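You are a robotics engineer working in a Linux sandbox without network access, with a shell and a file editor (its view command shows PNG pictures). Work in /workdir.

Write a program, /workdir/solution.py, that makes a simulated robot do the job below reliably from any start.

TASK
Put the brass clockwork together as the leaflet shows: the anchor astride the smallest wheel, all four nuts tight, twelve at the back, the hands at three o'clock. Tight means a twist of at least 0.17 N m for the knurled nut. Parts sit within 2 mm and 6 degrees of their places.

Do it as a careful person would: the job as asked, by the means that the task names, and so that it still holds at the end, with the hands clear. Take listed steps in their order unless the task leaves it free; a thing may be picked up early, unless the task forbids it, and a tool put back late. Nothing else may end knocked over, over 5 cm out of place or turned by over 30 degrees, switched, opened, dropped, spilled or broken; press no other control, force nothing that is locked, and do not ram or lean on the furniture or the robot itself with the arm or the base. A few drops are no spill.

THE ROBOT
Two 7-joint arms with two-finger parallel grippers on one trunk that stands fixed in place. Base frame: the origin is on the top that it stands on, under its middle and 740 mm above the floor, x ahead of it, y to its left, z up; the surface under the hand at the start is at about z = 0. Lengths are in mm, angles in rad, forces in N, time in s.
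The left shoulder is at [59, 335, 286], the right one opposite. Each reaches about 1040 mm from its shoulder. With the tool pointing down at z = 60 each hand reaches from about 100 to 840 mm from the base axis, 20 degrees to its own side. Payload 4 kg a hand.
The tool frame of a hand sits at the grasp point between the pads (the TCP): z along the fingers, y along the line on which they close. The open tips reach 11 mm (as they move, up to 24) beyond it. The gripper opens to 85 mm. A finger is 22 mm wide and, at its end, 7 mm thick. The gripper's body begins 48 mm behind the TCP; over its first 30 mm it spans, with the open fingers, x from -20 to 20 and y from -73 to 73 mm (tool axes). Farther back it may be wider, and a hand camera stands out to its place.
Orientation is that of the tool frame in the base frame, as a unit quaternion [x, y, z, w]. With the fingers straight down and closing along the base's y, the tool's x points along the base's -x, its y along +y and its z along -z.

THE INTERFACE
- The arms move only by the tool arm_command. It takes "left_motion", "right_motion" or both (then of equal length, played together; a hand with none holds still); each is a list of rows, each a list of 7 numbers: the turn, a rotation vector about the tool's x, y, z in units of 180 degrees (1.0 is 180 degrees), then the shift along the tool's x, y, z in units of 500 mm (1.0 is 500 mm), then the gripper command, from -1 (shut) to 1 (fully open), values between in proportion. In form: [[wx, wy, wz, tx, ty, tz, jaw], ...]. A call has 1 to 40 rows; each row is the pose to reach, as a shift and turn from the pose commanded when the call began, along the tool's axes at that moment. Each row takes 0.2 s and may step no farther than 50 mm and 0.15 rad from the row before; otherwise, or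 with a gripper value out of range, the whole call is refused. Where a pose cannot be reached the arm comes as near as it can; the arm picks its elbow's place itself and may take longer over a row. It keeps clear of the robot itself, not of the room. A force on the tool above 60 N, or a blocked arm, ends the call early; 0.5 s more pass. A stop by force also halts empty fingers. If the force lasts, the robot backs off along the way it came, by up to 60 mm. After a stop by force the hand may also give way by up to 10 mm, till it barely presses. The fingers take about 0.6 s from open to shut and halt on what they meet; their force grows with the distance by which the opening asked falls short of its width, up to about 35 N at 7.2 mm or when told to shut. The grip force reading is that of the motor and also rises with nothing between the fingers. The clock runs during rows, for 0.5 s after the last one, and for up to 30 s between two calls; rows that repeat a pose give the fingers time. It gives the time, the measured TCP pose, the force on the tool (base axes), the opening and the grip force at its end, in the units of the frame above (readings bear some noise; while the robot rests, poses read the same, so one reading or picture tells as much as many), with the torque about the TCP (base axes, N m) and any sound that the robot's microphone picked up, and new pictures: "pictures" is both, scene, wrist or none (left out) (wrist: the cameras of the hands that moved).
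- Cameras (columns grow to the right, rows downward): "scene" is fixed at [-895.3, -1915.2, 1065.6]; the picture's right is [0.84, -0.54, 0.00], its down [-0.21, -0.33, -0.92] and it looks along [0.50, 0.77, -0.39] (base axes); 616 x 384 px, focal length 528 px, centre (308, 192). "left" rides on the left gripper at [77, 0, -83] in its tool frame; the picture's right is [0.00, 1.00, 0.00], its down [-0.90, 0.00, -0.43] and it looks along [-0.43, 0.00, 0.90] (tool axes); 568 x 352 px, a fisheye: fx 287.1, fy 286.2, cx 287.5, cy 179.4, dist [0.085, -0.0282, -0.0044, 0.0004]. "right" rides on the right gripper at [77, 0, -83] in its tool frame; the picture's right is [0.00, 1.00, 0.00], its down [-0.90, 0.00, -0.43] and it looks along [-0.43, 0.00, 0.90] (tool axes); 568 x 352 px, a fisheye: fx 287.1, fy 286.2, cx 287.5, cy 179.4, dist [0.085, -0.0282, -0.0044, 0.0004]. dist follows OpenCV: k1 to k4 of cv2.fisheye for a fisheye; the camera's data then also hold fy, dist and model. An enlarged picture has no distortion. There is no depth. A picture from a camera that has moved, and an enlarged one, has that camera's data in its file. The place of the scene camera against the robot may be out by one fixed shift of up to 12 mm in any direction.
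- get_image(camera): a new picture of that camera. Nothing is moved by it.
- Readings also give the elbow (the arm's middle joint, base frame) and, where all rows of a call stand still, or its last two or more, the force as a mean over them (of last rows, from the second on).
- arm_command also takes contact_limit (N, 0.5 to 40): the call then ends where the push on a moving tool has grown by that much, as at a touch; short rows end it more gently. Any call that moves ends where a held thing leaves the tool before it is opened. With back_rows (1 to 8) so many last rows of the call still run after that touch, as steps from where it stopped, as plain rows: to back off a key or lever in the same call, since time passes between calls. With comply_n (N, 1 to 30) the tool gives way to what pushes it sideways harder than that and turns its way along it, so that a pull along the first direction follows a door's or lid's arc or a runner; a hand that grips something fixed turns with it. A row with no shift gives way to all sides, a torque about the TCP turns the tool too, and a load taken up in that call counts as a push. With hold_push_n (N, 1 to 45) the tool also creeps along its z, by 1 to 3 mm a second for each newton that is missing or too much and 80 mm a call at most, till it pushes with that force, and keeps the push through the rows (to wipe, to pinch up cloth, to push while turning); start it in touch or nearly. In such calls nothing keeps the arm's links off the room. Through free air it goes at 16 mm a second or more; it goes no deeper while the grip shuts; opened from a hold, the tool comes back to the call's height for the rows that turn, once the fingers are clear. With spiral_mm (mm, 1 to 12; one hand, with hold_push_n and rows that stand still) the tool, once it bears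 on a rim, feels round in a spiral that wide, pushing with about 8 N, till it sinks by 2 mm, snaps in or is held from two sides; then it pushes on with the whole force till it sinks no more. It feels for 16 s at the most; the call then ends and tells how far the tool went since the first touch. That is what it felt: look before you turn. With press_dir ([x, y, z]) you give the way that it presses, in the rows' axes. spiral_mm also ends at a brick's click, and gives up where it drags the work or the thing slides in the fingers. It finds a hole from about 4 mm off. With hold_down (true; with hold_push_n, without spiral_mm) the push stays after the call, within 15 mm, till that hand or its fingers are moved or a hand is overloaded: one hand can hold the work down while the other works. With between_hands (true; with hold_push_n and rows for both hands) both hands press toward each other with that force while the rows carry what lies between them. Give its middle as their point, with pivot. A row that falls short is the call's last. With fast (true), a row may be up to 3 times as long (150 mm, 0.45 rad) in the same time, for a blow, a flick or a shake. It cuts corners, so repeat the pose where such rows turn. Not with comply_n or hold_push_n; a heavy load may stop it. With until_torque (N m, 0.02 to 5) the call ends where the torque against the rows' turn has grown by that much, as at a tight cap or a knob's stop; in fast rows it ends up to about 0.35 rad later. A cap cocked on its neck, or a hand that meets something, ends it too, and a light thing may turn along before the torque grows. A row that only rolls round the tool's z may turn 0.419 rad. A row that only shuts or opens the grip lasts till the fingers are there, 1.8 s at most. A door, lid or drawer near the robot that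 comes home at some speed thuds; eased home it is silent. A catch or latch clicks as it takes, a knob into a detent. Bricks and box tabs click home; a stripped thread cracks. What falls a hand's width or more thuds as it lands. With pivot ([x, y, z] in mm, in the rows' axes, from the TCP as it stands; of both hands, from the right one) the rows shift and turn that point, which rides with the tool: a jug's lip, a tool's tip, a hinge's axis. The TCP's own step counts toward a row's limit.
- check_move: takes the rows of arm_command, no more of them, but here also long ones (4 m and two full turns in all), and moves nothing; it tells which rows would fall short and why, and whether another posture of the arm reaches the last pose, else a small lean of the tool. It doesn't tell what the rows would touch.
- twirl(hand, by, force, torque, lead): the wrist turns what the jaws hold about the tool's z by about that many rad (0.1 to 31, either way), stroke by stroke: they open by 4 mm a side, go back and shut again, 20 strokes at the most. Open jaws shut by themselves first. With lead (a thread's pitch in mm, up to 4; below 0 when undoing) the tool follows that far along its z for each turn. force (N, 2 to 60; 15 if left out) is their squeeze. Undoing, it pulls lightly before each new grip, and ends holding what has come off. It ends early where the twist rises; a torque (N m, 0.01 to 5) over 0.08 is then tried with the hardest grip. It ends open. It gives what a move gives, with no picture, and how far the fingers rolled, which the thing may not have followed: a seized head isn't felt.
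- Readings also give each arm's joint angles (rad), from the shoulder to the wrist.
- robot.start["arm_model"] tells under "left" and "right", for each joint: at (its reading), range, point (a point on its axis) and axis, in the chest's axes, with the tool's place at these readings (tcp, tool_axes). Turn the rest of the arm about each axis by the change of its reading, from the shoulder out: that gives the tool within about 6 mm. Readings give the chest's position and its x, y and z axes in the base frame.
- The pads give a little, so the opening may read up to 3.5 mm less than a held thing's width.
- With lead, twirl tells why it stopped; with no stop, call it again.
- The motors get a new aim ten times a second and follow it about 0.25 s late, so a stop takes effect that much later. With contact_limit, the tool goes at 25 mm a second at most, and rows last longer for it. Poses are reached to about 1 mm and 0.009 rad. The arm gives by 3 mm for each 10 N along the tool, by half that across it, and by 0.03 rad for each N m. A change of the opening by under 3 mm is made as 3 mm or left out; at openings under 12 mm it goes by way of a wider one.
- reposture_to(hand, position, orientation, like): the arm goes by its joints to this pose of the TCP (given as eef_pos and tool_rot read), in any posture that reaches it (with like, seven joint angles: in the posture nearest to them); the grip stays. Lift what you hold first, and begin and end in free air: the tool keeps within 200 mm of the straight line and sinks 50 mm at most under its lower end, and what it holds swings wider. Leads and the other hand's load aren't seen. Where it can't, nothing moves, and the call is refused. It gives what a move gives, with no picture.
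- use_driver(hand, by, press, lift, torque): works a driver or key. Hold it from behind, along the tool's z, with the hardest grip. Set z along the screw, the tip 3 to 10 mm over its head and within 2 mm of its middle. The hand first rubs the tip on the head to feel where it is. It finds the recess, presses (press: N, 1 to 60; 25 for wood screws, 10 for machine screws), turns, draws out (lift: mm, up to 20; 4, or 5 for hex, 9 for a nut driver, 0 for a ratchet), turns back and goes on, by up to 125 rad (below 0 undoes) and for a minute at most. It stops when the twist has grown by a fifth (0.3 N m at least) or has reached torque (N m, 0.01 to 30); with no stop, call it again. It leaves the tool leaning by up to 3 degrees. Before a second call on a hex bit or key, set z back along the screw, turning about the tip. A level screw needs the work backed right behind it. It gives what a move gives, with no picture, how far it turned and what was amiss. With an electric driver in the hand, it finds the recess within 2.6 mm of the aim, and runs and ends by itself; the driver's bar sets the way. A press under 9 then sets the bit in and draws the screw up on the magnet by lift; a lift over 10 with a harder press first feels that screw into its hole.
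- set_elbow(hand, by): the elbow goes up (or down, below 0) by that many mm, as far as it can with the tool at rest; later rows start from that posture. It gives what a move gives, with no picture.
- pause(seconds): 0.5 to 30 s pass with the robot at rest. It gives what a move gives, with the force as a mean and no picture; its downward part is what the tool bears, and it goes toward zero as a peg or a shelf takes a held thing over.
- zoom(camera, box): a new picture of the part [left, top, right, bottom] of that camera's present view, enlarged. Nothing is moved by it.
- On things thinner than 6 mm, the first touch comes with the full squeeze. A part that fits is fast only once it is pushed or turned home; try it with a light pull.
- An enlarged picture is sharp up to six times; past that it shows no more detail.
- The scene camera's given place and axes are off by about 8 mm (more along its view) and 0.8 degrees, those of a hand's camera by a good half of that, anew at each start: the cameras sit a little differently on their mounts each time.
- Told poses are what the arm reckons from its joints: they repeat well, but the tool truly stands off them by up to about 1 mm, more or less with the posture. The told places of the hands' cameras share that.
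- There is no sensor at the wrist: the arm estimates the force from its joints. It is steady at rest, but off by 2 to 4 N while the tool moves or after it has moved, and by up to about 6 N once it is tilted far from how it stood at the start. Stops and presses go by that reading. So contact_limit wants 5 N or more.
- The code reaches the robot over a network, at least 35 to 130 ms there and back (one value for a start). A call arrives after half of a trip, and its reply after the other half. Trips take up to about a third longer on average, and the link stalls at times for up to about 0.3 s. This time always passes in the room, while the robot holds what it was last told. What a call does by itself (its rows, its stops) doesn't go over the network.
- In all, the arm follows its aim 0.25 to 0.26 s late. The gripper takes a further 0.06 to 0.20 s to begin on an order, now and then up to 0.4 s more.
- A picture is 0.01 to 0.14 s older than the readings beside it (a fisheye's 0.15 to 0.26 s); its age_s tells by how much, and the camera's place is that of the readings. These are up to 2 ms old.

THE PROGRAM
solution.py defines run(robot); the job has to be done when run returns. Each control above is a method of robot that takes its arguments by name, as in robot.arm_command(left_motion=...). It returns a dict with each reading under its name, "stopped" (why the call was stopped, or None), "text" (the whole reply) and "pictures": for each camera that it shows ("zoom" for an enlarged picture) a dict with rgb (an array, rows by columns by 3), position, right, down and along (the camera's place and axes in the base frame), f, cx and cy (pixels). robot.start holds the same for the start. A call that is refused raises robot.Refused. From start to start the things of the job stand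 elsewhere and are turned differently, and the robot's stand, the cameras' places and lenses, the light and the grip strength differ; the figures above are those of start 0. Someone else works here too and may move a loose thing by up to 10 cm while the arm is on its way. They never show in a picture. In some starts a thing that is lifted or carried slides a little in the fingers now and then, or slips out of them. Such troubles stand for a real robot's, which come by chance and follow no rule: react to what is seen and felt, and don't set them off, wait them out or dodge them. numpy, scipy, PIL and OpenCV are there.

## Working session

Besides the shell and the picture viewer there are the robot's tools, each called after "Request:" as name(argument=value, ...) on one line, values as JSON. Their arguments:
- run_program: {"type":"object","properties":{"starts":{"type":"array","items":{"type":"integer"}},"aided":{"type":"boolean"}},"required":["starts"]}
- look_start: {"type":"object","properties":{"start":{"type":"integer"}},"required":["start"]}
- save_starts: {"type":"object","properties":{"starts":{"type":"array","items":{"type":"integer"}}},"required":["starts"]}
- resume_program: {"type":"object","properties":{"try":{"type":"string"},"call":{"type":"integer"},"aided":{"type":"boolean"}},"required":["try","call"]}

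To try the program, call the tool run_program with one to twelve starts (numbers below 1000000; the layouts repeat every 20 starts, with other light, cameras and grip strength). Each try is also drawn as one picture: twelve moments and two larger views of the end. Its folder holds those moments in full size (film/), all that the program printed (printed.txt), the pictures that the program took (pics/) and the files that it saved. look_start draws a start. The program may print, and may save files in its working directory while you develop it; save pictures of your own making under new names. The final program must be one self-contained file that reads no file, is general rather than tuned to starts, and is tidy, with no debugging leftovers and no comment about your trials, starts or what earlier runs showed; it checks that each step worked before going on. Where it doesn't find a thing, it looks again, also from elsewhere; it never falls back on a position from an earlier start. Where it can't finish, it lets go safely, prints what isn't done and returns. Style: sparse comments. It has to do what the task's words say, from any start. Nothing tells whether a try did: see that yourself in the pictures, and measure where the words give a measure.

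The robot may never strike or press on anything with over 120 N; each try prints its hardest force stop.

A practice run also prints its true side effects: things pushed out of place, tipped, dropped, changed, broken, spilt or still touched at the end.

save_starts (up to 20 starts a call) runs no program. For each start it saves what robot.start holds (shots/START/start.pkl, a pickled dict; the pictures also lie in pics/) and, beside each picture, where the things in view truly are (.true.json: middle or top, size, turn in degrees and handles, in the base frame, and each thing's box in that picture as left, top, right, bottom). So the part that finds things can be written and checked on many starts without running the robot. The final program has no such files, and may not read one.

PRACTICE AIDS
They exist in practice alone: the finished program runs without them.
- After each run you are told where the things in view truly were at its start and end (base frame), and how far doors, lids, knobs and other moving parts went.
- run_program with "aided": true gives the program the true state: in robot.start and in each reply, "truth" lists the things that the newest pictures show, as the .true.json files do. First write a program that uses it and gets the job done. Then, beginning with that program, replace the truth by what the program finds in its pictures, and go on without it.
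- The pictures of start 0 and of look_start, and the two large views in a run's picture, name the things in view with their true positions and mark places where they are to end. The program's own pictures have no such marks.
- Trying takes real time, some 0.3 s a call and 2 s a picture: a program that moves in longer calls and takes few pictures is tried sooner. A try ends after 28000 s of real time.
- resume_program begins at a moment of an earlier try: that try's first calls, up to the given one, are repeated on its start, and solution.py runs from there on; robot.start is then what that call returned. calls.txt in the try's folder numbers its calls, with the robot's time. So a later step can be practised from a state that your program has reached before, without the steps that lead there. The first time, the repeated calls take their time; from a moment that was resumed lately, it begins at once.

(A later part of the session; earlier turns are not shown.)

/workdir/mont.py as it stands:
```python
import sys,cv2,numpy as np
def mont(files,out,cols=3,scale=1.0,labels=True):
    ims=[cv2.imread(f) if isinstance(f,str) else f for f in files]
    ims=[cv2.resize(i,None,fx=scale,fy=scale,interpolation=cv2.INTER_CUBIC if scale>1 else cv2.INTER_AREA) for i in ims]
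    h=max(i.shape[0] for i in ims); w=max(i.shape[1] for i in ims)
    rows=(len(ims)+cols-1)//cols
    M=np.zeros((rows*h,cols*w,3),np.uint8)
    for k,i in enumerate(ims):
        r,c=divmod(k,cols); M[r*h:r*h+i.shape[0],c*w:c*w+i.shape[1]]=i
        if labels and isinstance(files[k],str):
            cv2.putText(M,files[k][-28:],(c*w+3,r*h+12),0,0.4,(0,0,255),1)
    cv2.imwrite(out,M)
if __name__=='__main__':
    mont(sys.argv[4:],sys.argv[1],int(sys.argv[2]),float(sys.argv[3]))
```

Request:
run_program(starts=[206,207,208,209,211,212,213,214,215,216,217,218])

```text
start 206: the program ran to its end; ended at 1687 s after 585 calls; force stops 0; side effects: none; picture: runs/041_start206/film.png
truly, at the start (base frame, mm): movement block middle [538.0, 178.0, 46.0], turned -3.0 degrees; great wheel middle [721.0, -42.0, 33.0], turned 137.0 degrees; centre wheel middle [865.0, -39.0, 33.0], turned 109.0 degrees; third wheel middle [718.0, 66.0, 33.0], turned -11.0 degrees; escape wheel middle [717.0, 228.0, 25.0], turned 57.0 degrees; anchor middle [798.0, 197.0, 25.0], turned 170.0 degrees; pillar middle [163.0, -5.0, 26.0], turned 12.0 degrees; pillar middle [217.0, 22.0, 26.0], turned 76.0 degrees; pillar middle [248.0, -186.0, 26.0], turned -161.0 degrees; pillar middle [542.0, 24.0, 26.0], turned -96.0 degrees; front plate middle [340.0, -51.0, 27.0], turned -177.0 degrees; clock face middle [563.0, -144.0, 7.0], turned 177.0 degrees; hour hand middle [693.0, -152.0, 5.0], turned -144.0 degrees; minute hand middle [863.0, -125.0, 5.0], turned -114.0 degrees; knurled nut middle [479.0, 12.0, 6.0], turned 177.0 degrees; knurled nut middle [383.0, 125.0, 6.0], turned 177.0 degrees
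truly, at the end (base frame, mm): movement block middle [563.0, 168.0, 46.0], turned -161.0 degrees; great wheel middle [578.0, 210.0, 53.0], turned 169.0 degrees; centre wheel middle [563.0, 168.0, 53.0], turned 154.0 degrees; third wheel middle [538.0, 139.0, 53.0], turned 4.0 degrees; escape wheel middle [568.0, 124.0, 53.0], turned 49.0 degrees; anchor middle [596.0, 128.0, 53.0], turned -171.0 degrees; pillar middle [603.0, 252.0, 54.0], turned 75.0 degrees; pillar middle [646.0, 127.0, 54.0], turned 86.0 degrees; pillar middle [478.0, 209.0, 54.0], turned -111.0 degrees; pillar middle [521.0, 85.0, 54.0], turned -122.0 degrees; front plate middle [563.0, 168.0, 97.0], turned -161.0 degrees; clock face middle [563.0, 167.0, 88.0], turned -161.0 degrees; hour hand middle [549.0, 163.0, 100.0], turned 109.0 degrees; minute hand middle [570.0, 145.0, 109.0], turned -161.0 degrees; knurled nut middle [521.0, 85.0, 88.0], turned -162.0 degrees; knurled nut middle [604.0, 252.0, 88.0], turned -174.0 degrees
Viewpoint given up: no free way for the left arm
Setback: stopped in row 12 (left hand): the held thing left the tool; the commanded pose is now the measured one
Setback: the block was not where it had been
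Setback: stopped in row 13 (left hand): the held thing left the tool; the commanded pose is now the measured one
Setback: the block was not where it had been
Setback: the block left the fingers
Setback: the block was not where it had been
The clockwork is together.

start 207: the program ran to its end; ended at 671 s after 331 calls; force stops 0; side effects: none; picture: runs/041_start207/film.png
truly, at the start (base frame, mm): movement block middle [165.0, 87.0, 46.0], turned -178.0 degrees; great wheel middle [289.0, 307.0, 33.0], turned -60.0 degrees; centre wheel middle [312.0, 518.0, 25.0], turned 116.0 degrees; third wheel middle [149.0, 249.0, 33.0], turned 142.0 degrees; escape wheel middle [193.0, 353.0, 33.0], turned -104.0 degrees; anchor middle [187.0, 481.0, 11.0], turned 28.0 degrees; pillar middle [181.0, -113.0, 26.0], turned 126.0 degrees; pillar middle [196.0, -50.0, 26.0], turned 168.0 degrees; pillar middle [239.0, -352.0, 26.0], turned -136.0 degrees; pillar middle [465.0, 59.0, 26.0], turned 165.0 degrees; front plate middle [372.0, -224.0, 25.0], turned -64.0 degrees; clock face middle [368.0, 114.0, 7.0], turned -80.0 degrees; hour hand middle [480.0, 234.0, 5.0], turned -87.0 degrees; minute hand middle [447.0, 338.0, 5.0], turned -47.0 degrees; knurled nut middle [307.0, 13.0, 6.0], turned -83.0 degrees; knurled nut middle [238.0, -55.0, 6.0], turned -105.0 degrees
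truly, at the end (base frame, mm): movement block middle [193.0, 96.0, 46.0], turned -91.0 degrees; great wheel middle [159.0, 124.0, 53.0], turned -106.0 degrees; centre wheel middle [193.0, 95.0, 53.0], turned -1.0 degrees; third wheel middle [212.0, 62.0, 53.0], turned 89.0 degrees; escape wheel middle [237.0, 85.0, 53.0], turned -61.0 degrees; anchor middle [187.0, 479.0, 11.0], turned 31.0 degrees; pillar middle [181.0, -113.0, 26.0], turned 126.0 degrees; pillar middle [196.0, -50.0, 26.0], turned 168.0 degrees; pillar middle [239.0, -352.0, 26.0], turned -136.0 degrees; pillar middle [465.0, 59.0, 26.0], turned 165.0 degrees; front plate middle [372.0, -224.0, 25.0], turned -64.0 degrees; clock face middle [369.0, 113.0, 7.0], turned -80.0 degrees; hour hand middle [480.0, 234.0, 5.0], turned -87.0 degrees; minute hand middle [447.0, 338.0, 5.0], turned -47.0 degrees; knurled nut middle [307.0, 13.0, 6.0], turned -83.0 degrees; knurled nut middle [238.0, -55.0, 6.0], turned -105.0 degrees
Setback: the block was not where it had been
Setback: the anchor is not where the fingers went
Setback: the anchor left the fingers
Setback: no grip on the anchor
Setback: no grip on the anchor
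Setback: no grip on the anchor
Setback: no grip on the anchor
Setback: no grip on the anchor
Setback: no grip on the anchor
Setback: no grip on the anchor
Setback: no grip on the anchor
Setback: no grip on the anchor
Setback: no grip on the anchor
Setback: no grip on the anchor
Setback: no grip on the anchor
Setback: no grip on the anchor
Giving up: too many setbacks
Not done: anchor, pillar, pillar, pillar, pillar, front plate, nut, nut, nut, nut, dial, hour hand, minute hand

start 208: the program ran to its end; ended at 1775 s after 595 calls; force stops 0; side effects: none; picture: runs/041_start208/film.png
truly, at the start (base frame, mm): movement block middle [264.0, 16.0, 46.0], turned 94.0 degrees; great wheel middle [442.0, 213.0, 25.0], turned 178.0 degrees; centre wheel middle [431.0, 364.0, 25.0], turned 113.0 degrees; third wheel middle [210.0, 182.0, 20.0], turned 149.0 degrees; escape wheel middle [260.0, 265.0, 33.0], turned -90.0 degrees; anchor middle [162.0, 348.0, 25.0], turned -17.0 degrees; pillar middle [461.0, -71.0, 26.0], turned 151.0 degrees; pillar middle [371.0, -123.0, 26.0], turned 63.0 degrees; pillar middle [51.0, -246.0, 26.0], turned 91.0 degrees; pillar middle [422.0, -119.0, 26.0], turned -77.0 degrees; front plate middle [383.0, -259.0, 26.0], turned -10.0 degrees; clock face middle [461.0, 19.0, 7.0], turned -91.0 degrees; hour hand middle [472.0, 131.0, 5.0], turned 3.0 degrees; minute hand middle [513.0, 228.0, 5.0], turned 58.0 degrees; knurled nut middle [200.0, -174.0, 6.0], turned 101.0 degrees; knurled nut middle [255.0, -158.0, 6.0], turned -95.0 degrees
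truly, at the end (base frame, mm): movement block middle [263.0, 17.0, 46.0], turned -90.0 degrees; great wheel middle [229.0, 45.0, 53.0], turned 120.0 degrees; centre wheel middle [264.0, 17.0, 53.0], turned 75.0 degrees; third wheel middle [283.0, -16.0, 53.0], turned 150.0 degrees; escape wheel middle [306.0, 9.0, 53.0], turned -120.0 degrees; anchor middle [312.0, 36.0, 53.0], turned -100.0 degrees; pillar middle [197.0, 83.0, 54.0], turned 156.0 degrees; pillar middle [330.0, -48.0, 54.0], turned 31.0 degrees; pillar middle [198.0, -49.0, 54.0], turned 83.0 degrees; pillar middle [328.0, 83.0, 54.0], turned -67.0 degrees; front plate middle [264.0, 18.0, 97.0], turned 0.0 degrees; clock face middle [264.0, 18.0, 88.0], turned -89.0 degrees; hour hand middle [265.0, 3.0, 100.0], turned -180.0 degrees; minute hand middle [288.0, 18.0, 109.0], turned -90.0 degrees; knurled nut middle [329.0, 84.0, 88.0], turned 119.0 degrees; knurled nut middle [329.0, -48.0, 88.0], turned -94.0 degrees
Setback: the pillar left the fingers
Setback: the pillar left the fingers
The clockwork is together.

start 209: the program ran to its end; ended at 1620 s after 554 calls; force stops 0; side effects: none; picture: runs/041_start209/film.png
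truly, at the start (base frame, mm): movement block middle [561.0, 17.0, 46.0], turned -179.0 degrees; great wheel middle [733.0, -52.0, 33.0], turned 52.0 degrees; centre wheel middle [908.0, -47.0, 33.0], turned 10.0 degrees; third wheel middle [682.0, 213.0, 25.0], turned 54.0 degrees; escape wheel middle [842.0, 147.0, 25.0], turned 135.0 degrees; pillar middle [292.0, 243.0, 26.0], turned -112.0 degrees; pillar middle [194.0, 53.0, 26.0], turned -95.0 degrees; pillar middle [530.0, 150.0, 26.0], turned 49.0 degrees; pillar middle [245.0, 230.0, 26.0], turned -1.0 degrees; front plate middle [203.0, -108.0, 26.0], turned -16.0 degrees; clock face middle [547.0, -159.0, 7.0], turned 179.0 degrees; hour hand middle [669.0, -123.0, 5.0], turned -151.0 degrees; minute hand middle [780.0, -171.0, 5.0], turned -55.0 degrees; knurled nut middle [362.0, 117.0, 6.0], turned 49.0 degrees; knurled nut middle [406.0, 216.0, 6.0], turned -87.0 degrees; knurled nut middle [404.0, -33.0, 6.0], turned 169.0 degrees
truly, at the end (base frame, mm): movement block middle [560.0, 17.0, 46.0], turned -179.0 degrees; great wheel middle [587.0, 52.0, 53.0], turned 46.0 degrees; third wheel middle [528.0, -3.0, 53.0], turned 46.0 degrees; escape wheel middle [551.0, -27.0, 53.0], turned 91.0 degrees; anchor middle [581.0, -32.0, 53.0], turned 171.0 degrees; pillar middle [628.0, -47.0, 54.0], turned -155.0 degrees; pillar middle [625.0, 84.0, 54.0], turned 11.0 degrees; pillar middle [495.0, -51.0, 54.0], turned 65.0 degrees; pillar middle [494.0, 82.0, 53.0], turned -22.0 degrees; front plate middle [560.0, 17.0, 97.0], turned 1.0 degrees; clock face middle [560.0, 18.0, 88.0], turned -179.0 degrees; hour hand middle [546.0, 17.0, 100.0], turned 92.0 degrees; minute hand middle [561.0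, -6.0, 109.0], turned -179.0 degrees; knurled nut middle [628.0, -48.0, 88.0], turned 12.0 degrees; knurled nut middle [493.0, 82.0, 88.0], turned -117.0 degrees; knurled nut middle [496.0, -50.0, 88.0], turned 140.0 degrees
Viewpoint given up: no free way for the left arm
The clockwork is together.

start 211: the program ran to its end; ended at 1778 s after 623 calls; force stops 0; side effects: none; picture: runs/041_start211/film.png
truly, at the start (base frame, mm): movement block middle [261.0, -4.0, 46.0], turned 175.0 degrees; great wheel middle [367.0, 180.0, 33.0], turned 55.0 degrees; centre wheel middle [361.0, 416.0, 25.0], turned 166.0 degrees; third wheel middle [271.0, 162.0, 33.0], turned -97.0 degrees; escape wheel middle [222.0, 245.0, 33.0], turned -83.0 degrees; anchor middle [136.0, 408.0, 25.0], turned -59.0 degrees; pillar middle [455.0, -117.0, 26.0], turned -92.0 degrees; pillar middle [156.0, -293.0, 26.0], turned 7.0 degrees; pillar middle [56.0, -115.0, 26.0], turned -149.0 degrees; pillar middle [212.0, -332.0, 26.0], turned -147.0 degrees; front plate middle [426.0, -282.0, 27.0], turned 111.0 degrees; clock face middle [471.0, -18.0, 7.0], turned -82.0 degrees; hour hand middle [500.0, 151.0, 5.0], turned -93.0 degrees; minute hand middle [533.0, 205.0, 5.0], turned 96.0 degrees; knurled nut middle [257.0, -142.0, 6.0], turned 140.0 degrees; knurled nut middle [194.0, -148.0, 6.0], turned -95.0 degrees
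truly, at the end (base frame, mm): movement block middle [262.0, -4.0, 46.0], turned -91.0 degrees; great wheel middle [228.0, 25.0, 53.0], turned -1.0 degrees; centre wheel middle [262.0, -4.0, 53.0], turned 59.0 degrees; third wheel middle [282.0, -37.0, 53.0], turned -31.0 degrees; escape wheel middle [306.0, -13.0, 53.0], turned -121.0 degrees; anchor middle [311.0, 15.0, 53.0], turned -101.0 degrees; pillar middle [328.0, -70.0, 54.0], turned -113.0 degrees; pillar middle [197.0, 64.0, 54.0], turned -37.0 degrees; pillar middle [329.0, 62.0, 54.0], turned 159.0 degrees; pillar middle [195.0, -69.0, 54.0], turned -175.0 degrees; front plate middle [263.0, -4.0, 97.0], turned 179.0 degrees; clock face middle [263.0, -4.0, 88.0], turned -91.0 degrees; hour hand middle [262.0, -19.0, 100.0], turned 179.0 degrees; minute hand middle [286.0, -4.0, 109.0], turned -91.0 degrees; knurled nut middle [327.0, -70.0, 88.0], turned 110.0 degrees; knurled nut middle [329.0, 62.0, 88.0], turned -81.0 degrees
Setback: the third wheel left the fingers
Setback: the anchor left the fingers
Setback: the hour hand left the fingers
The clockwork is together.

start 212: the program ran to its end; ended at 1625 s after 540 calls; force stops 0; side effects: none; picture: runs/041_start212/film.png
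truly, at the start (base frame, mm): movement block middle [540.0, 179.0, 46.0], turned 117.0 degrees; great wheel middle [681.0, -71.0, 29.0], turned 76.0 degrees; centre wheel middle [881.0, -18.0, 33.0], turned -30.0 degrees; third wheel middle [728.0, 47.0, 33.0], turned 73.0 degrees; escape wheel middle [771.0, 247.0, 25.0], turned 153.0 degrees; anchor middle [921.0, 154.0, 25.0], turned -169.0 degrees; pillar middle [177.0, -20.0, 26.0], turned 77.0 degrees; pillar middle [268.0, 244.0, 26.0], turned -154.0 degrees; pillar middle [352.0, 234.0, 26.0], turned 105.0 degrees; pillar middle [217.0, 37.0, 26.0], turned 107.0 degrees; front plate middle [376.0, -66.0, 27.0], turned 170.0 degrees; clock face middle [557.0, -130.0, 7.0], turned 178.0 degrees; hour hand middle [657.0, -163.0, 5.0], turned -172.0 degrees; minute hand middle [814.0, -135.0, 5.0], turned -123.0 degrees; knurled nut middle [342.0, 73.0, 6.0], turned 14.0 degrees; knurled nut middle [349.0, 154.0, 6.0], turned -61.0 degrees
truly, at the end (base frame, mm): movement block middle [540.0, 179.0, 46.0], turned -180.0 degrees; great wheel middle [568.0, 214.0, 53.0], turned 105.0 degrees; third wheel middle [508.0, 159.0, 53.0], turned 105.0 degrees; escape wheel middle [531.0, 135.0, 53.0], turned 136.0 degrees; anchor middle [560.0, 130.0, 53.0], turned 171.0 degrees; pillar middle [474.0, 245.0, 54.0], turned 142.0 degrees; pillar middle [606.0, 113.0, 54.0], turned -154.0 degrees; pillar middle [475.0, 113.0, 53.0], turned 142.0 degrees; pillar middle [606.0, 246.0, 54.0], turned 142.0 degrees; front plate middle [539.0, 179.0, 97.0], turned -180.0 degrees; clock face middle [540.0, 180.0, 88.0], turned -180.0 degrees; hour hand middle [525.0, 179.0, 100.0], turned 89.0 degrees; minute hand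 middle [540.0, 156.0, 109.0], turned -180.0 degrees; knurled nut middle [607.0, 113.0, 88.0], turned 14.0 degrees; knurled nut middle [475.0, 112.0, 88.0], turned -80.0 degrees; knurled nut middle [606.0, 245.0, 88.0], turned -143.0 degrees
Viewpoint given up: no free way for the left arm
The clockwork is together.

start 213: the program ran to its end; ended at 1601 s after 522 calls; force stops 0; side effects: none; picture: runs/041_start213/film.png
truly, at the start (base frame, mm): movement block middle [311.0, 82.0, 46.0], turned -91.0 degrees; great wheel middle [403.0, 306.0, 33.0], turned -98.0 degrees; centre wheel middle [432.0, 484.0, 25.0], turned -115.0 degrees; third wheel middle [291.0, 298.0, 33.0], turned -34.0 degrees; escape wheel middle [152.0, 286.0, 25.0], turned -71.0 degrees; anchor middle [163.0, 423.0, 25.0], turned 95.0 degrees; pillar middle [149.0, 216.0, 26.0], turned 171.0 degrees; pillar middle [297.0, -120.0, 26.0], turned 170.0 degrees; pillar middle [106.0, -229.0, 26.0], turned 155.0 degrees; pillar middle [251.0, -182.0, 26.0], turned -177.0 degrees; front plate middle [446.0, -119.0, 27.0], turned -92.0 degrees; clock face middle [497.0, 111.0, 7.0], turned -80.0 degrees; hour hand middle [454.0, 219.0, 5.0], turned -53.0 degrees; minute hand middle [509.0, 374.0, 5.0], turned -117.0 degrees; knurled nut middle [171.0, -59.0, 6.0], turned -10.0 degrees; knurled nut middle [329.0, -73.0, 6.0], turned -9.0 degrees
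truly, at the end (base frame, mm): movement block middle [311.0, 82.0, 46.0], turned -91.0 degrees; great wheel middle [277.0, 111.0, 53.0], turned -166.0 degrees; centre wheel middle [311.0, 82.0, 53.0], turned -166.0 degrees; third wheel middle [331.0, 49.0, 53.0], turned -105.0 degrees; escape wheel middle [355.0, 72.0, 53.0], turned -30.0 degrees; anchor middle [360.0, 100.0, 53.0], turned -100.0 degrees; pillar middle [378.0, 147.0, 53.0], turned -129.0 degrees; pillar middle [376.0, 15.0, 54.0], turned -175.0 degrees; pillar middle [244.0, 17.0, 54.0], turned 111.0 degrees; pillar middle [246.0, 149.0, 54.0], turned -159.0 degrees; front plate middle [312.0, 82.0, 97.0], turned -91.0 degrees; clock face middle [311.0, 82.0, 88.0], turned -91.0 degrees; hour hand middle [311.0, 67.0, 100.0], turned 179.0 degrees; minute hand middle [335.0, 81.0, 109.0], turned -91.0 degrees; knurled nut middle [378.0, 147.0, 88.0], turned 19.0 degrees; knurled nut middle [376.0, 15.0, 88.0], turned -25.0 degrees
The clockwork is together.

start 214: the program ran to its end; ended at 1921 s after 675 calls; force stops 0; side effects: none; picture: runs/041_start214/film.png
truly, at the start (base frame, mm): movement block middle [290.0, -1.0, 46.0], turned 173.0 degrees; great wheel middle [491.0, 231.0, 25.0], turned -63.0 degrees; centre wheel middle [323.0, 310.0, 33.0], turned -95.0 degrees; third wheel middle [294.0, 163.0, 33.0], turned 172.0 degrees; escape wheel middle [163.0, 311.0, 16.0], turned -64.0 degrees; anchor middle [330.0, 465.0, 25.0], turned 12.0 degrees; pillar middle [434.0, -103.0, 26.0], turned 88.0 degrees; pillar middle [117.0, -280.0, 26.0], turned 97.0 degrees; pillar middle [216.0, -257.0, 26.0], turned -104.0 degrees; pillar middle [136.0, -338.0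, 26.0], turned -85.0 degrees; front plate middle [433.0, -268.0, 26.0], turned 96.0 degrees; clock face middle [499.0, 7.0, 7.0], turned -91.0 degrees; hour hand middle [439.0, 140.0, 5.0], turned 112.0 degrees; minute hand middle [466.0, 195.0, 5.0], turned -78.0 degrees; knurled nut middle [275.0, -154.0, 6.0], turned 124.0 degrees; knurled nut middle [301.0, -259.0, 6.0], turned -123.0 degrees
truly, at the end (base frame, mm): movement block middle [245.0, 0.0, 46.0], turned -90.0 degrees; great wheel middle [211.0, 28.0, 53.0], turned -120.0 degrees; centre wheel middle [245.0, 1.0, 53.0], turned -120.0 degrees; third wheel middle [266.0, -33.0, 53.0], turned 90.0 degrees; escape wheel middle [289.0, -9.0, 53.0], turned 104.0 degrees; anchor middle [294.0, 19.0, 53.0], turned -99.0 degrees; pillar middle [311.0, -65.0, 54.0], turned 23.0 degrees; pillar middle [179.0, -66.0, 54.0], turned 149.0 degrees; pillar middle [311.0, 67.0, 54.0], turned -97.0 degrees; pillar middle [179.0, 66.0, 54.0], turned -68.0 degrees; front plate middle [246.0, 1.0, 97.0], turned 90.0 degrees; clock face middle [246.0, 1.0, 88.0], turned -90.0 degrees; hour hand middle [246.0, -13.0, 100.0], turned -179.0 degrees; minute hand middle [269.0, 1.0, 109.0], turned -90.0 degrees; knurled nut middle [312.0, -66.0, 88.0], turned 107.0 degrees; knurled nut middle [179.0, 66.0, 88.0], turned -134.0 degrees
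Setback: the escape wheel is not where the fingers went
Setback: the pillar left the fingers
Setback: the pillar left the fingers
Setback: the pillar left the fingers
The clockwork is together.

start 215: the program ran to its end; ended at 1717 s after 596 calls; force stops 0; side effects: none; picture: runs/041_start215/film.png
truly, at the start (base frame, mm): movement block middle [280.0, -76.0, 46.0], turned -90.0 degrees; great wheel middle [313.0, 101.0, 33.0], turned -88.0 degrees; centre wheel middle [255.0, 192.0, 33.0], turned 101.0 degrees; third wheel middle [194.0, 79.0, 33.0], turned 113.0 degrees; escape wheel middle [161.0, 179.0, 16.0], turned 28.0 degrees; anchor middle [175.0, 343.0, 25.0], turned 58.0 degrees; pillar middle [182.0, -313.0, 26.0], turned 180.0 degrees; pillar middle [92.0, -16.0, 26.0], turned -14.0 degrees; pillar middle [424.0, -105.0, 26.0], turned -148.0 degrees; pillar middle [135.0, -210.0, 26.0], turned 90.0 degrees; front plate middle [356.0, -321.0, 27.0], turned -32.0 degrees; clock face middle [461.0, 1.0, 7.0], turned -93.0 degrees; hour hand middle [437.0, 109.0, 5.0], turned -123.0 degrees; minute hand middle [488.0, 144.0, 5.0], turned 179.0 degrees; knurled nut middle [134.0, -105.0, 6.0], turned 77.0 degrees; knurled nut middle [151.0, -351.0, 6.0], turned -90.0 degrees
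truly, at the end (base frame, mm): movement block middle [280.0, -76.0, 46.0], turned -90.0 degrees; great wheel middle [246.0, -48.0, 53.0], turned -120.0 degrees; centre wheel middle [281.0, -76.0, 53.0], turned 106.0 degrees; third wheel middle [300.0, -108.0, 53.0], turned 135.0 degrees; escape wheel middle [324.0, -85.0, 53.0], turned 90.0 degrees; anchor middle [329.0, -57.0, 53.0], turned -99.0 degrees; pillar middle [215.0, -142.0, 54.0], turned 120.0 degrees; pillar middle [346.0, -9.0, 54.0], turned -73.0 degrees; pillar middle [346.0, -142.0, 54.0], turned -178.0 degrees; pillar middle [213.0, -10.0, 54.0], turned 24.0 degrees; front plate middle [281.0, -76.0, 97.0], turned 0.0 degrees; clock face middle [281.0, -76.0, 88.0], turned -90.0 degrees; hour hand middle [280.0, -91.0, 100.0], turned 180.0 degrees; minute hand middle [304.0, -76.0, 109.0], turned -90.0 degrees; knurled nut middle [347.0, -142.0, 88.0], turned 50.0 degrees; knurled nut middle [214.0, -10.0, 88.0], turned -4.0 degrees
The clockwork is together.

start 216: the program ran to its end; ended at 1715 s after 566 calls; force stops 0; side effects: none; picture: runs/041_start216/film.png
truly, at the start (base frame, mm): movement block middle [235.0, -300.0, 46.0], turned 172.0 degrees; great wheel middle [345.0, -67.0, 33.0], turned -86.0 degrees; centre wheel middle [326.0, 110.0, 25.0], turned -175.0 degrees; third wheel middle [248.0, -53.0, 33.0], turned -174.0 degrees; escape wheel middle [103.0, -108.0, 25.0], turned 0.0 degrees; anchor middle [209.0, 69.0, 33.0], turned -55.0 degrees; pillar middle [89.0, -504.0, 26.0], turned -148.0 degrees; pillar middle [240.0, -529.0, 26.0], turned -161.0 degrees; pillar middle [324.0, -658.0, 26.0], turned -62.0 degrees; pillar middle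 [60.0, -614.0, 26.0], turned -11.0 degrees; front plate middle [460.0, -556.0, 26.0], turned 100.0 degrees; clock face middle [463.0, -277.0, 7.0], turned -104.0 degrees; hour hand middle [486.0, -139.0, 5.0], turned -13.0 degrees; minute hand middle [469.0, -81.0, 5.0], turned -85.0 degrees; knurled nut middle [401.0, -423.0, 6.0], turned -56.0 degrees; knurled nut middle [278.0, -458.0, 6.0], turned -102.0 degrees
truly, at the end (base frame, mm): movement block middle [304.0, -246.0, 46.0], turned -90.0 degrees; great wheel middle [269.0, -218.0, 53.0], turned -120.0 degrees; centre wheel middle [304.0, -246.0, 53.0], turned 150.0 degrees; third wheel middle [324.0, -278.0, 53.0], turned -165.0 degrees; escape wheel middle [348.0, -255.0, 53.0], turned -30.0 degrees; anchor middle [353.0, -227.0, 53.0], turned -99.0 degrees; pillar middle [369.0, -179.0, 54.0], turned -39.0 degrees; pillar middle [371.0, -312.0, 53.0], turned -127.0 degrees; pillar middle [238.0, -181.0, 54.0], turned 100.0 degrees; pillar middle [238.0, -312.0, 54.0], turned 48.0 degrees; front plate middle [303.0, -246.0, 97.0], turned 90.0 degrees; clock face middle [304.0, -246.0, 88.0], turned -89.0 degrees; hour hand middle [303.0, -261.0, 100.0], turned -180.0 degrees; minute hand middle [327.0, -246.0, 109.0], turned -90.0 degrees; knurled nut middle [370.0, -312.0, 88.0], turned -10.0 degrees; knurled nut middle [369.0, -180.0, 88.0], turned -38.0 degrees
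Setback: the dial is not where it was
The clockwork is together.

start 217: the program ran to its end; ended at 1624 s after 540 calls; force stops 0; side effects: none; picture: runs/041_start217/film.png
truly, at the start (base frame, mm): movement block middle [550.0, 30.0, 46.0], turned 180.0 degrees; great wheel middle [729.0, -98.0, 25.0], turned -84.0 degrees; centre wheel middle [831.0, -219.0, 25.0], turned 27.0 degrees; third wheel middle [742.0, 59.0, 33.0], turned 86.0 degrees; escape wheel middle [836.0, 99.0, 33.0], turned 62.0 degrees; anchor middle [850.0, 194.0, 33.0], turned -65.0 degrees; pillar middle [353.0, 323.0, 26.0], turned 78.0 degrees; pillar middle [236.0, 91.0, 26.0], turned 82.0 degrees; pillar middle [516.0, 164.0, 26.0], turned -136.0 degrees; pillar middle [295.0, 177.0, 26.0], turned 44.0 degrees; front plate middle [319.0, -104.0, 27.0], turned 106.0 degrees; clock face middle [540.0, -150.0, 7.0], turned -176.0 degrees; hour hand middle [646.0, -134.0, 5.0], turned -63.0 degrees; minute hand middle [760.0, -186.0, 5.0], turned -172.0 degrees; knurled nut middle [533.0, 236.0, 6.0], turned 72.0 degrees; knurled nut middle [430.0, 207.0, 6.0], turned -139.0 degrees
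truly, at the end (base frame, mm): movement block middle [550.0, 30.0, 46.0], turned 180.0 degrees; great wheel middle [578.0, 64.0, 53.0], turned -89.0 degrees; centre wheel middle [550.0, 30.0, 53.0], turned 90.0 degrees; third wheel middle [517.0, 10.0, 53.0], turned 105.0 degrees; escape wheel middle [540.0, -14.0, 53.0], turned 30.0 degrees; anchor middle [569.0, -19.0, 53.0], turned 170.0 degrees; pillar middle [483.0, 96.0, 54.0], turned 47.0 degrees; pillar middle [616.0, 95.0, 54.0], turned 114.0 degrees; pillar middle [484.0, -37.0, 54.0], turned -121.0 degrees; pillar middle [616.0, -36.0, 54.0], turned -7.0 degrees; front plate middle [550.0, 30.0, 97.0], turned 90.0 degrees; clock face middle [551.0, 30.0, 88.0], turned 180.0 degrees; hour hand middle [535.0, 29.0, 100.0], turned 90.0 degrees; minute hand middle [550.0, 6.0, 109.0], turned 180.0 degrees; knurled nut middle [484.0, -36.0, 88.0], turned 63.0 degrees; knurled nut middle [616.0, -36.0, 88.0], turned 175.0 degrees
Viewpoint given up: no free way for the left arm
Setback: the nut left the fingers
The clockwork is together.

start 218: the program ran to its end; ended at 1758 s after 588 calls; force stops 0; side effects: none; picture: runs/041_start218/film.png
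truly, at the start (base frame, mm): movement block middle [540.0, 34.0, 46.0], turned 177.0 degrees; great wheel middle [725.0, 94.0, 33.0], turned 164.0 degrees; centre wheel middle [856.0, -139.0, 25.0], turned -12.0 degrees; third wheel middle [714.0, 220.0, 33.0], turned 103.0 degrees; escape wheel middle [806.0, 203.0, 33.0], turned -70.0 degrees; anchor middle [888.0, 117.0, 33.0], turned 112.0 degrees; pillar middle [221.0, 73.0, 26.0], turned 125.0 degrees; pillar middle [563.0, 206.0, 26.0], turned -54.0 degrees; pillar middle [468.0, 272.0, 26.0], turned -130.0 degrees; pillar middle [130.0, 75.0, 26.0], turned -174.0 degrees; front plate middle [248.0, -94.0, 27.0], turned -85.0 degrees; clock face middle [501.0, -154.0, 7.0], turned -101.0 degrees; hour hand middle [658.0, -187.0, 5.0], turned -157.0 degrees; minute hand middle [721.0, -44.0, 5.0], turned -40.0 degrees; knurled nut middle [396.0, 107.0, 6.0], turned -106.0 degrees; knurled nut middle [395.0, 174.0, 6.0], turned -167.0 degrees
truly, at the end (base frame, mm): movement block middle [539.0, 34.0, 46.0], turned 177.0 degrees; great wheel middle [569.0, 67.0, 53.0], turned 162.0 degrees; centre wheel middle [540.0, 34.0, 53.0], turned 27.0 degrees; third wheel middle [505.0, 17.0, 53.0], turned 102.0 degrees; escape wheel middle [527.0, -8.0, 53.0], turned -109.0 degrees; anchor middle [556.0, -15.0, 53.0], turned 166.0 degrees; pillar middle [609.0, 96.0, 54.0], turned 171.0 degrees; pillar middle [470.0, -27.0, 54.0], turned -12.0 degrees; pillar middle [602.0, -35.0, 54.0], turned -147.0 degrees; pillar middle [477.0, 105.0, 54.0], turned -101.0 degrees; front plate middle [540.0, 34.0, 97.0], turned -3.0 degrees; clock face middle [540.0, 34.0, 88.0], turned 177.0 degrees; hour hand middle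 [526.0, 34.0, 100.0], turned 87.0 degrees; minute hand middle [539.0, 10.0, 109.0], turned 177.0 degrees; knurled nut middle [470.0, -28.0, 88.0], turned -113.0 degrees; knurled nut middle [601.0, -36.0, 88.0], turned 178.0 degrees
Setback: no grip on the escape wheel
Setback: no grip on the escape wheel
Setback: no grip on the escape wheel
Setback: no grip on the escape wheel
Setback: the escape wheel is not where it was
Setback: the anchor left the fingers
The clockwork is together.
```

```bash
cd /workdir; cmp solution.py final_041.py && grep -n "" runs/041_start207/calls.txt | sed -n '235,331p' | cut -c1-150 | awk 'NR<75'; ls runs/ | grep -E "start(7|27|47|67|87|107|127|147|167|187|207)$"
```

```text
235:235 512.0 s arm_command
236:236 514.3 s arm_command
237:237 516.0 s arm_command
238:238 517.1 s arm_command
239:239 518.4 s arm_command
240:240 520.8 s reposture_to
241:241 520.8 s zoom
242:242 523.7 s arm_command
243:243 523.8 s zoom
244:244 523.9 s zoom
245:245 528.5 s reposture_to
246:246 528.6 s zoom
247:247 530.9 s arm_command
248:248 531.0 s zoom
249:249 531.1 s zoom
250:250 534.5 s arm_command
251:251 538.8 s reposture_to
252:252 538.8 s zoom
253:253 539.0 s zoom
254:254 542.9 s arm_command
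255:255 543.0 s zoom
256:256 545.3 s arm_command
257:257 545.4 s zoom
258:258 545.5 s zoom
259:259 549.2 s reposture_to
260:260 549.2 s zoom
261:261 552.6 s reposture_to
262:262 552.6 s zoom
263:263 552.8 s zoom
264:264 557.2 s reposture_to
265:265 557.2 s zoom
266:266 560.9 s reposture_to
267:267 561.0 s zoom
268:268 561.1 s zoom
269:269 567.1 s reposture_to
270:270 567.1 s zoom
271:271 567.3 s zoom
272:272 571.2 s arm_command
273:273 571.3 s zoom
274:274 575.4 s reposture_to
275:275 575.5 s zoom
276:276 575.7 s zoom
277:277 579.5 s arm_command
278:278 579.5 s zoom
279:279 582.4 s reposture_to
280:280 582.5 s zoom
281:281 582.7 s zoom
282:282 590.0 s reposture_to
283:283 590.0 s zoom
284:284 590.2 s zoom
285:285 594.8 s reposture_to
286:286 594.9 s zoom
287:287 597.6 s reposture_to
288:288 597.6 s zoom
289:289 597.8 s zoom
290:290 602.6 s reposture_to
291:291 602.7 s zoom
292:292 602.9 s zoom
293:293 607.6 s reposture_to
294:294 607.6 s zoom
295:295 610.0 s arm_command
296:296 610.0 s zoom
297:297 610.2 s zoom
298:298 614.2 s reposture_to
299:299 614.2 s zoom
300:300 614.4 s zoom
301:301 618.4 s arm_command
302:302 618.5 s zoom
303:303 623.9 s reposture_to
304:304 624.0 s zoom
305:305 624.2 s zoom
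306:306 628.0 s arm_command
307:307 628.0 s zoom
308:308 630.4 s arm_command
010_start27
020_start47
023_start67
024_start87
027_start107
028_start107
030_start107
032_start127
035_start147
038_start187
041_start207
```

View /workdir/runs/041_start207/film.png

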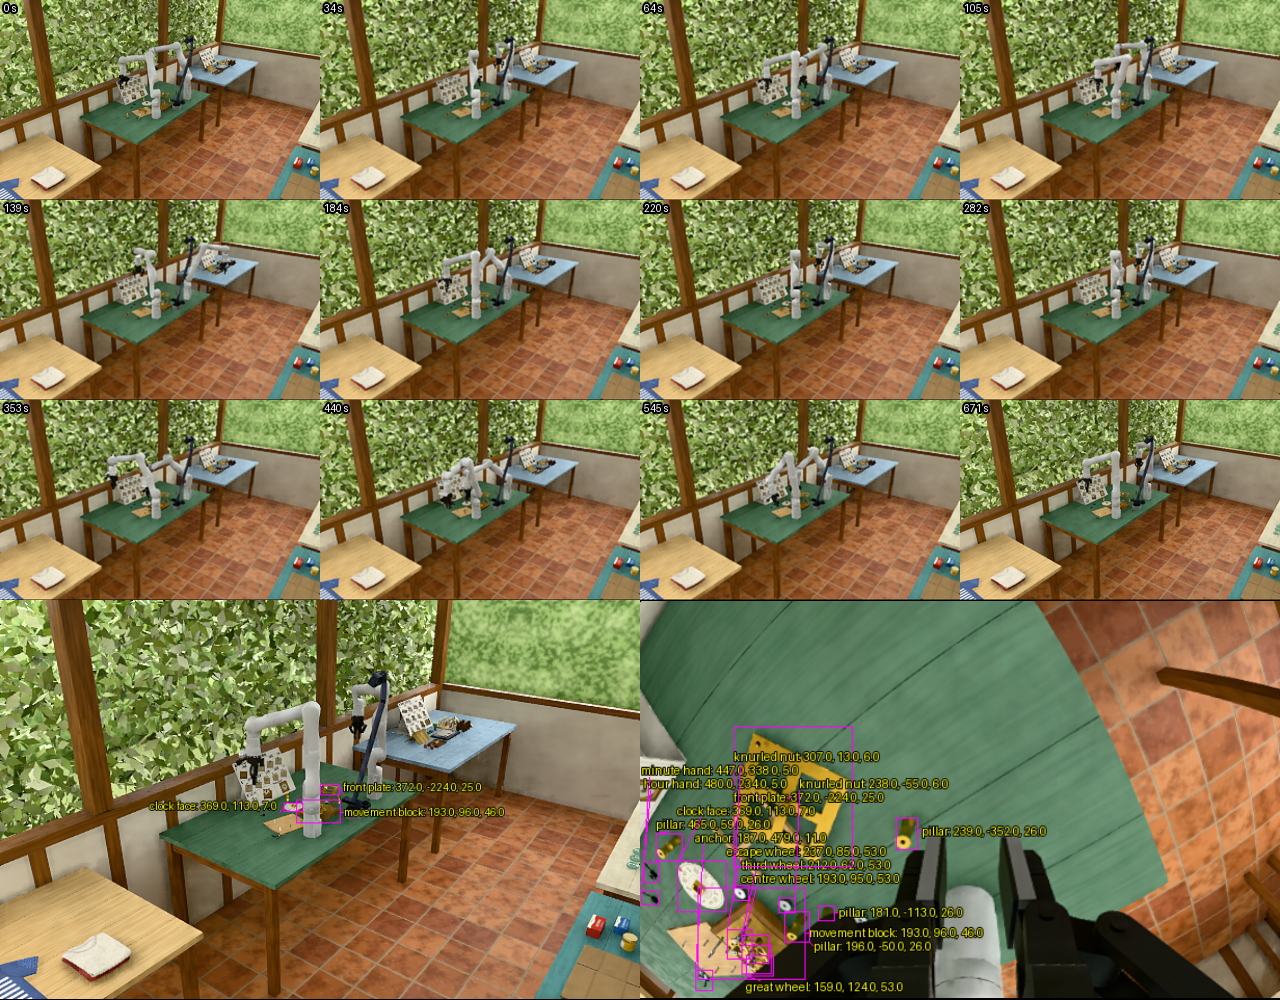

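```bash
cd /workdir && awk '{printf "%s:%s:%s ", $1,$2,substr($4,1,4)}' runs/041_start207/calls.txt | tr ' ' '\n' | sed -n '178,245p' | tr '\n' ' '; echo; ls runs/041_start207/pics | grep png | tail -75 | tr '\n' ' '; echo; grep -E "anchor" runs/035_start147/log.txt | head -20 | cut -c1-170;  grep -E "anchor" runs/032_start127/log.txt | head -12 | cut -c1-170
```

```text
178:402.5:arm_ 179:404.1:arm_ 180:407.2:repo 181:410.2:repo 182:410.2:zoom 183:410.6:zoom 184:410.8:zoom 185:412.6:arm_ 186:417.6:arm_ 187:419.1:arm_ 188:420.7:arm_ 189:420.8:zoom 190:423.9:arm_ 191:428.0:repo 192:431.0:repo 193:434.0:repo 194:437.0:repo 195:440.2:repo 196:440.2:zoom 197:442.2:zoom 198:444.6:arm_ 199:444.6:zoom 200:446.5:arm_ 201:448.7:arm_ 202:450.4:arm_ 203:452.0:arm_ 204:457.0:repo 205:457.1:zoom 206:457.4:zoom 207:457.6:zoom 208:459.2:arm_ 209:465.1:arm_ 210:466.8:arm_ 211:468.4:arm_ 212:468.4:zoom 213:472.8:arm_ 214:476.7:repo 215:476.7:zoom 216:476.9:zoom 217:478.8:arm_ 218:478.9:zoom 219:480.4:arm_ 220:482.4:arm_ 221:484.4:arm_ 222:486.1:arm_ 223:488.3:arm_ 224:489.6:arm_ 225:491.2:arm_ 226:493.4:repo 227:493.5:zoom 228:499.3:repo 229:499.3:zoom 230:500.6:zoom 231:506.9:repo 232:508.5:arm_ 233:508.5:zoom 234:510.1:arm_ 235:512.0:arm_ 236:514.3:arm_ 237:516.0:arm_ 238:517.1:arm_ 239:518.4:arm_ 240:520.8:repo 241:520.8:zoom 242:523.7:arm_ 243:523.8:zoom 244:523.9:zoom 245:528.5:repo 
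197_zoom.png 205_zoom.png 206_zoom.png 208_zoom.png 215_zoom.png 216_zoom.png 217_zoom.png 223_zoom.png 231_zoom.png 232_zoom.png 234_zoom.png 240_zoom.png 241_zoom.png 242_zoom.png 248_zoom.png 251_zoom.png 252_zoom.png 254_zoom.png 264_zoom.png 266_zoom.png 267_zoom.png 270_zoom.png 279_zoom.png 281_zoom.png 282_zoom.png 284_zoom.png 286_zoom.png 287_zoom.png 290_zoom.png 291_zoom.png 293_zoom.png 296_zoom.png 297_zoom.png 299_zoom.png 301_zoom.png 302_zoom.png 304_zoom.png 306_zoom.png 307_zoom.png 309_zoom.png 310_zoom.png 312_zoom.png 315_zoom.png 316_zoom.png 318_zoom.png 320_zoom.png 321_zoom.png 323_zoom.png 324_zoom.png 326_zoom.png 328_zoom.png 329_zoom.png 331_zoom.png 332_zoom.png 335_zoom.png 337_zoom.png 338_zoom.png 340_zoom.png 341_zoom.png 343_zoom.png 345_zoom.png 346_zoom.png 348_zoom.png 350_zoom.png 351_zoom.png 353_zoom.png 355_zoom.png 356_zoom.png 359_zoom.png 360_zoom.png 362_zoom.png 364_zoom.png 365_zoom.png 367_zoom.png 368_zoom.png 
 132.9   167   anchor        [189.9 480.   13. ] yaw 31 tilt 91 score 0.72
 362.7   462 plan anchor: direct inf relay 21.1
 371.3   473 anchor: share 0.75 presence 0.69 tilt 1.571 moved [-0.09  0.08 -0.75 19.92 -7.31  3.72]
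 371.3   475 plan anchor: direct inf relay 22.5
 375.1   479 anchor: share 0.81 presence 0.58 tilt 1.568 moved [-0.06  0.6   0.92  0.34  3.96 -2.03]
 392.3   497 Setback: the anchor is not where the fingers went
 392.3   498 plan anchor: direct inf relay 23.3
 397.5   503 anchor: share 0.75 presence 0.71 tilt 1.570 moved [  0.16  -0.03  -0.3   17.48 -20.47   9.03]
 399.9   506 anchor: share 0.82 presence 0.58 tilt 1.569 moved [ 0.02  0.43  0.57 -0.42  4.22 -0.88]
 423.0   539 anchor in hand: share 0.60 0.69 moved [ 0.69 -0.25 -2.33  2.29  1.76  6.43]
 431.7   549 plan anchor: direct 1.3 relay inf
 447.6   567 anchor: share 0.90 presence 0.90 tilt 0.000 moved [ 0.37 -0.29  0.36 -5.31 -0.31  0.4 ]
 450.0   570 anchor: share 0.73 presence 0.82 tilt 0.000 moved [-0.06 -0.6   1.48 -0.    0.    0.67]
 470.6   603 anchor in hand: share 0.81 0.81 moved [-0.73 -0.89  0.51 -0.02 -0.06  1.8 ]
 486.1   632 anchor: share 0.85 presence 0.82 tilt 0.000 moved [-0.31 -0.19  0.73  0.   -0.    0.51]
 637.2   907 anchor: share 0.84 presence 0.85 tilt 0.000 moved [-0.65 -0.71  1.1  -0.    0.    5.22]
 119.9   142   anchor        [189.  480.7   8.6] yaw 34 tilt 97 score 0.75
 341.7   419 plan anchor: direct inf relay 22.6
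 349.6   427 anchor: share 0.77 presence 0.77 tilt 1.568 moved [ 0.19 -0.1   0.26 -8.47 -6.6   5.99]
 351.8   429 anchor: share 0.75 presence 0.77 tilt 1.560 moved [-0.13  0.84  1.58  5.77  5.31 -0.77]
 365.5   447 anchor in hand: share 0.26 0.57 moved [ -1.5    0.21  -2.27  19.85 -13.5   -7.96]
 377.5   463 plan anchor: direct inf relay 12.1
 384.2   470 anchor: share 0.72 presence 0.82 tilt 1.565 moved [ 1.53 -1.07  2.32  5.08  4.88  3.46]
 386.4   473 anchor: share 0.81 presence 0.68 tilt 1.563 moved [-0.25 -0.12 -0.39  3.23 -0.36 -5.9 ]
 405.4   493 anchor in hand: share 0.38 0.64 moved [-1.52  0.08 -0.77 19.27 10.43 -6.79]
 413.0   504 anchor in the other hand: share 0.87 moved [-1.26 -0.77  0.97 -0.01  0.    0.02]
 430.6   524 Setback: the anchor left the fingers
 453.7   551 anchor: share 0.67 presence 0.71 tilt 1.231 moved [   0.17   -2.72   -1.63 -105.31 -171.63   79.75]
```

```bash
cd /workdir && python - <<'E'
import cv2
from mont import mont
ims=[]
for n in (217,223,232,234,242,248,252,254,266,267,281,282):
    im=cv2.imread(f'runs/041_start207/pics/{n:03d}_zoom.png'); im=cv2.resize(im,(360,360)); cv2.putText(im,str(n),(4,16),0,0.6,(0,0,255),2); ims.append(im)
mont(ims,'v/a.png',4)
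E
sed -n 80,182p src/f_arm.py
```

```text
    # Shape and reach

    def joints(self, T):
        """Elbow and wrist for tool poses, with the elbow up."""
        wrist = T[..., :3, 3] - HAND * T[..., :3, 2]
        span, line = norm(wrist - self.shoulder, axis=-1, keepdims=True), unit(wrist - self.shoulder)
        along = np.clip((span ** 2 + UPPER_ARM ** 2 - FOREARM ** 2) / (2 * span), 0, UPPER_ARM)
        return self.shoulder + along * line + np.sqrt(UPPER_ARM ** 2 - along ** 2) * unit(UP - line[..., 2:] * line), wrist

    def posture(self, T):
        """The joint angles for tool poses, with the elbow up."""
        elbow, wrist = self.joints(T)
        azimuth, forearm = heading(wrist - self.shoulder), unit(wrist - elbow)
        upper, fore = (np.arctan2(dot(v, flat(azimuth)), v[..., 2]) for v in (elbow - self.shoulder, forearm))
        side = flat(azimuth + PI / 2)
        R = np.stack([np.cross(side, forearm), side, forearm], -2) @ (T @ yawed(PI))[..., :3, :3]
        twist, roll = heading(R[..., 2]), heading(R[..., 2, :] * (-1, 1, 0))
        return self.mirror * np.stack([azimuth, upper, 0 * roll, wrap(fore - upper), -twist, tilt_of(R), -roll], -1)

    def tool_at(self, angles):
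        T = pose(self.shoulder)
        for angle, axis, length in zip(angles * self.mirror, JOINT_AXES, (0, UPPER_ARM, 0, FOREARM, 0, HAND, 0)):
            T = T @ pose(turn=angle * axis) @ pose(length * UP)
        return T @ yawed(PI)

    def strain(self, T):
        """How awkward tool poses are; infinite where the arm cannot take them."""
        T = np.asarray(T)
        angles = np.moveaxis(self.posture(T), -1, 0)
        inward, (twist, hinge, roll) = angles[0], np.abs(angles[4:])
        out = self.joints(T)[1] - self.shoulder
        span = norm(out, axis=-1)
        within = ((247 < span) & (span < 722) & (norm(out[..., :2], axis=-1) > 140) & (-2.9 < inward) & (inward < 1.6)
                  & (twist < 2.2) & (0.08 < hinge) & (hinge < 1.95) & (roll < 2.6))
        cost = ((roll / 2) ** 4 + 0.2 * roll + (twist / 1.7) ** 4 + ramp(span, 660, 722) + ramp(span, 275, 247)
                + ramp(hinge, 0.3, 0.05) + ramp(-self.sign * T[..., 1, 3], 0, 330))
        return np.where(within, cost, np.inf)

    def reaches(self, T):
        return np.isfinite(self.strain(T)).all()

    def hand(self, T=None):
        T = self.tool if T is None else T
        bodies = [(gripper(self.opening), T)]
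        return bodies + [(self.load.kind.shape, T @ self.load_in_tool)] if self.load else bodies

    def limbs(self, T=None):
        elbow, wrist = self.joints(self.tool if T is None else T)
        if T is None:
            elbow = np.array(self.reading('elbow'), float)
        return [link(self.shoulder, elbow), link(elbow, wrist)]

    def polar(self, T):
        """Azimuth, radius, height, roll and lean of a tool pose about this arm's base."""
        out = T[:3, 3] - self.base
        azimuth, lean = heading(out), swing(-UP, T[:3, 2])
        roll = wrap(heading(pose(turn=-lean)[:3, :3] @ T[:3, 0]) - azimuth)
        return np.r_[azimuth, norm(out[:2]), out[2], roll, carry(yawed(-azimuth), lean)[:2]]

    def from_polar(self, c):
        return yawed(c[0], self.base) @ pose((c[1], 0, c[2]), pointing_down(c[3], (c[4], c[5], 0)))

    def legs(self, stops):
        """Lines of poses through the stops, each with whether the joints sweep it or the tool goes straight."""
        drift = self.reading('joint angles') - self.posture(self.tool)
        for A, B in zip([self.tool, *stops], stops):
            a, b = self.posture(A) + drift, self.posture(B)
            plain = np.abs(b - self.posture(A))[::2].max() < 0.05 or np.abs(b - a)[::2].max() < 0.45
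            if plain and (self.reaches(straight(A, B, 25)) or not self.reaches(A)):
                yield False, straight(A, B, 25)
                continue
            drift, off = 0, gap(self.tool_at(a), A)
            pieces = int(abs(b[0] - a[0]) / 1.2) + 1
            count = int(np.abs((b - a) * (24, 24, 8, 16, 8, 12, 6)).max() / pieces) + 1
            for shares in np.linspace(0, 1, pieces * count + 1)[1:].reshape(pieces, count):
                yield True, [nudged(self.tool_at(a + (b - a) * s), off * (1 - s)) for s in shares]

    def detours(self, goal, random):
        """Stops on the way to the goal, the low and direct ways first."""
        yield []
        for rise in (0, 35, 75, 130, 200, 280):
            level = max(self.tool[2, 3], goal[2, 3]) + rise
            up, over = (shifted(T, (level - T[2, 3]) * UP) for T in (self.tool, goal))
            a, b = self.polar(up), self.polar(over)
            drawn_in = ([np.r_[c[0], radius, c[2:]] for c in (a, b)] for radius in (280, 180))
            for bends in ([], [np.r_[b[0], a[1:]]], [np.r_[a[0], b[1:]]], *drawn_in):
                yield [up, *map(self.from_polar, bends), over]
        for _ in range(60):
            up, over = (T @ pose((0, 0, -random.choice((0, 40, 90)))) for T in (self.tool, goal))
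            a, b = self.polar(up), self.polar(over)
            via = a + (b - a) * random.random(6)
            via[1:3], via[4:] = random.uniform((250, 170), (560, 450)), 0
            yield [up, self.from_polar(via), over]

    def routes(self, goal, random):
        for stops in self.detours(goal, random):
            stops = [B for A, B in zip([self.tool, *stops], stops) if norm(gap(A, B) * GRAIN) > 2]
            stops = [T for T in stops if norm(gap(T, goal) * GRAIN) > 2] + [goal]
            if self.reaches(stops):
                yield list(self.legs(stops))

    # Moving
```

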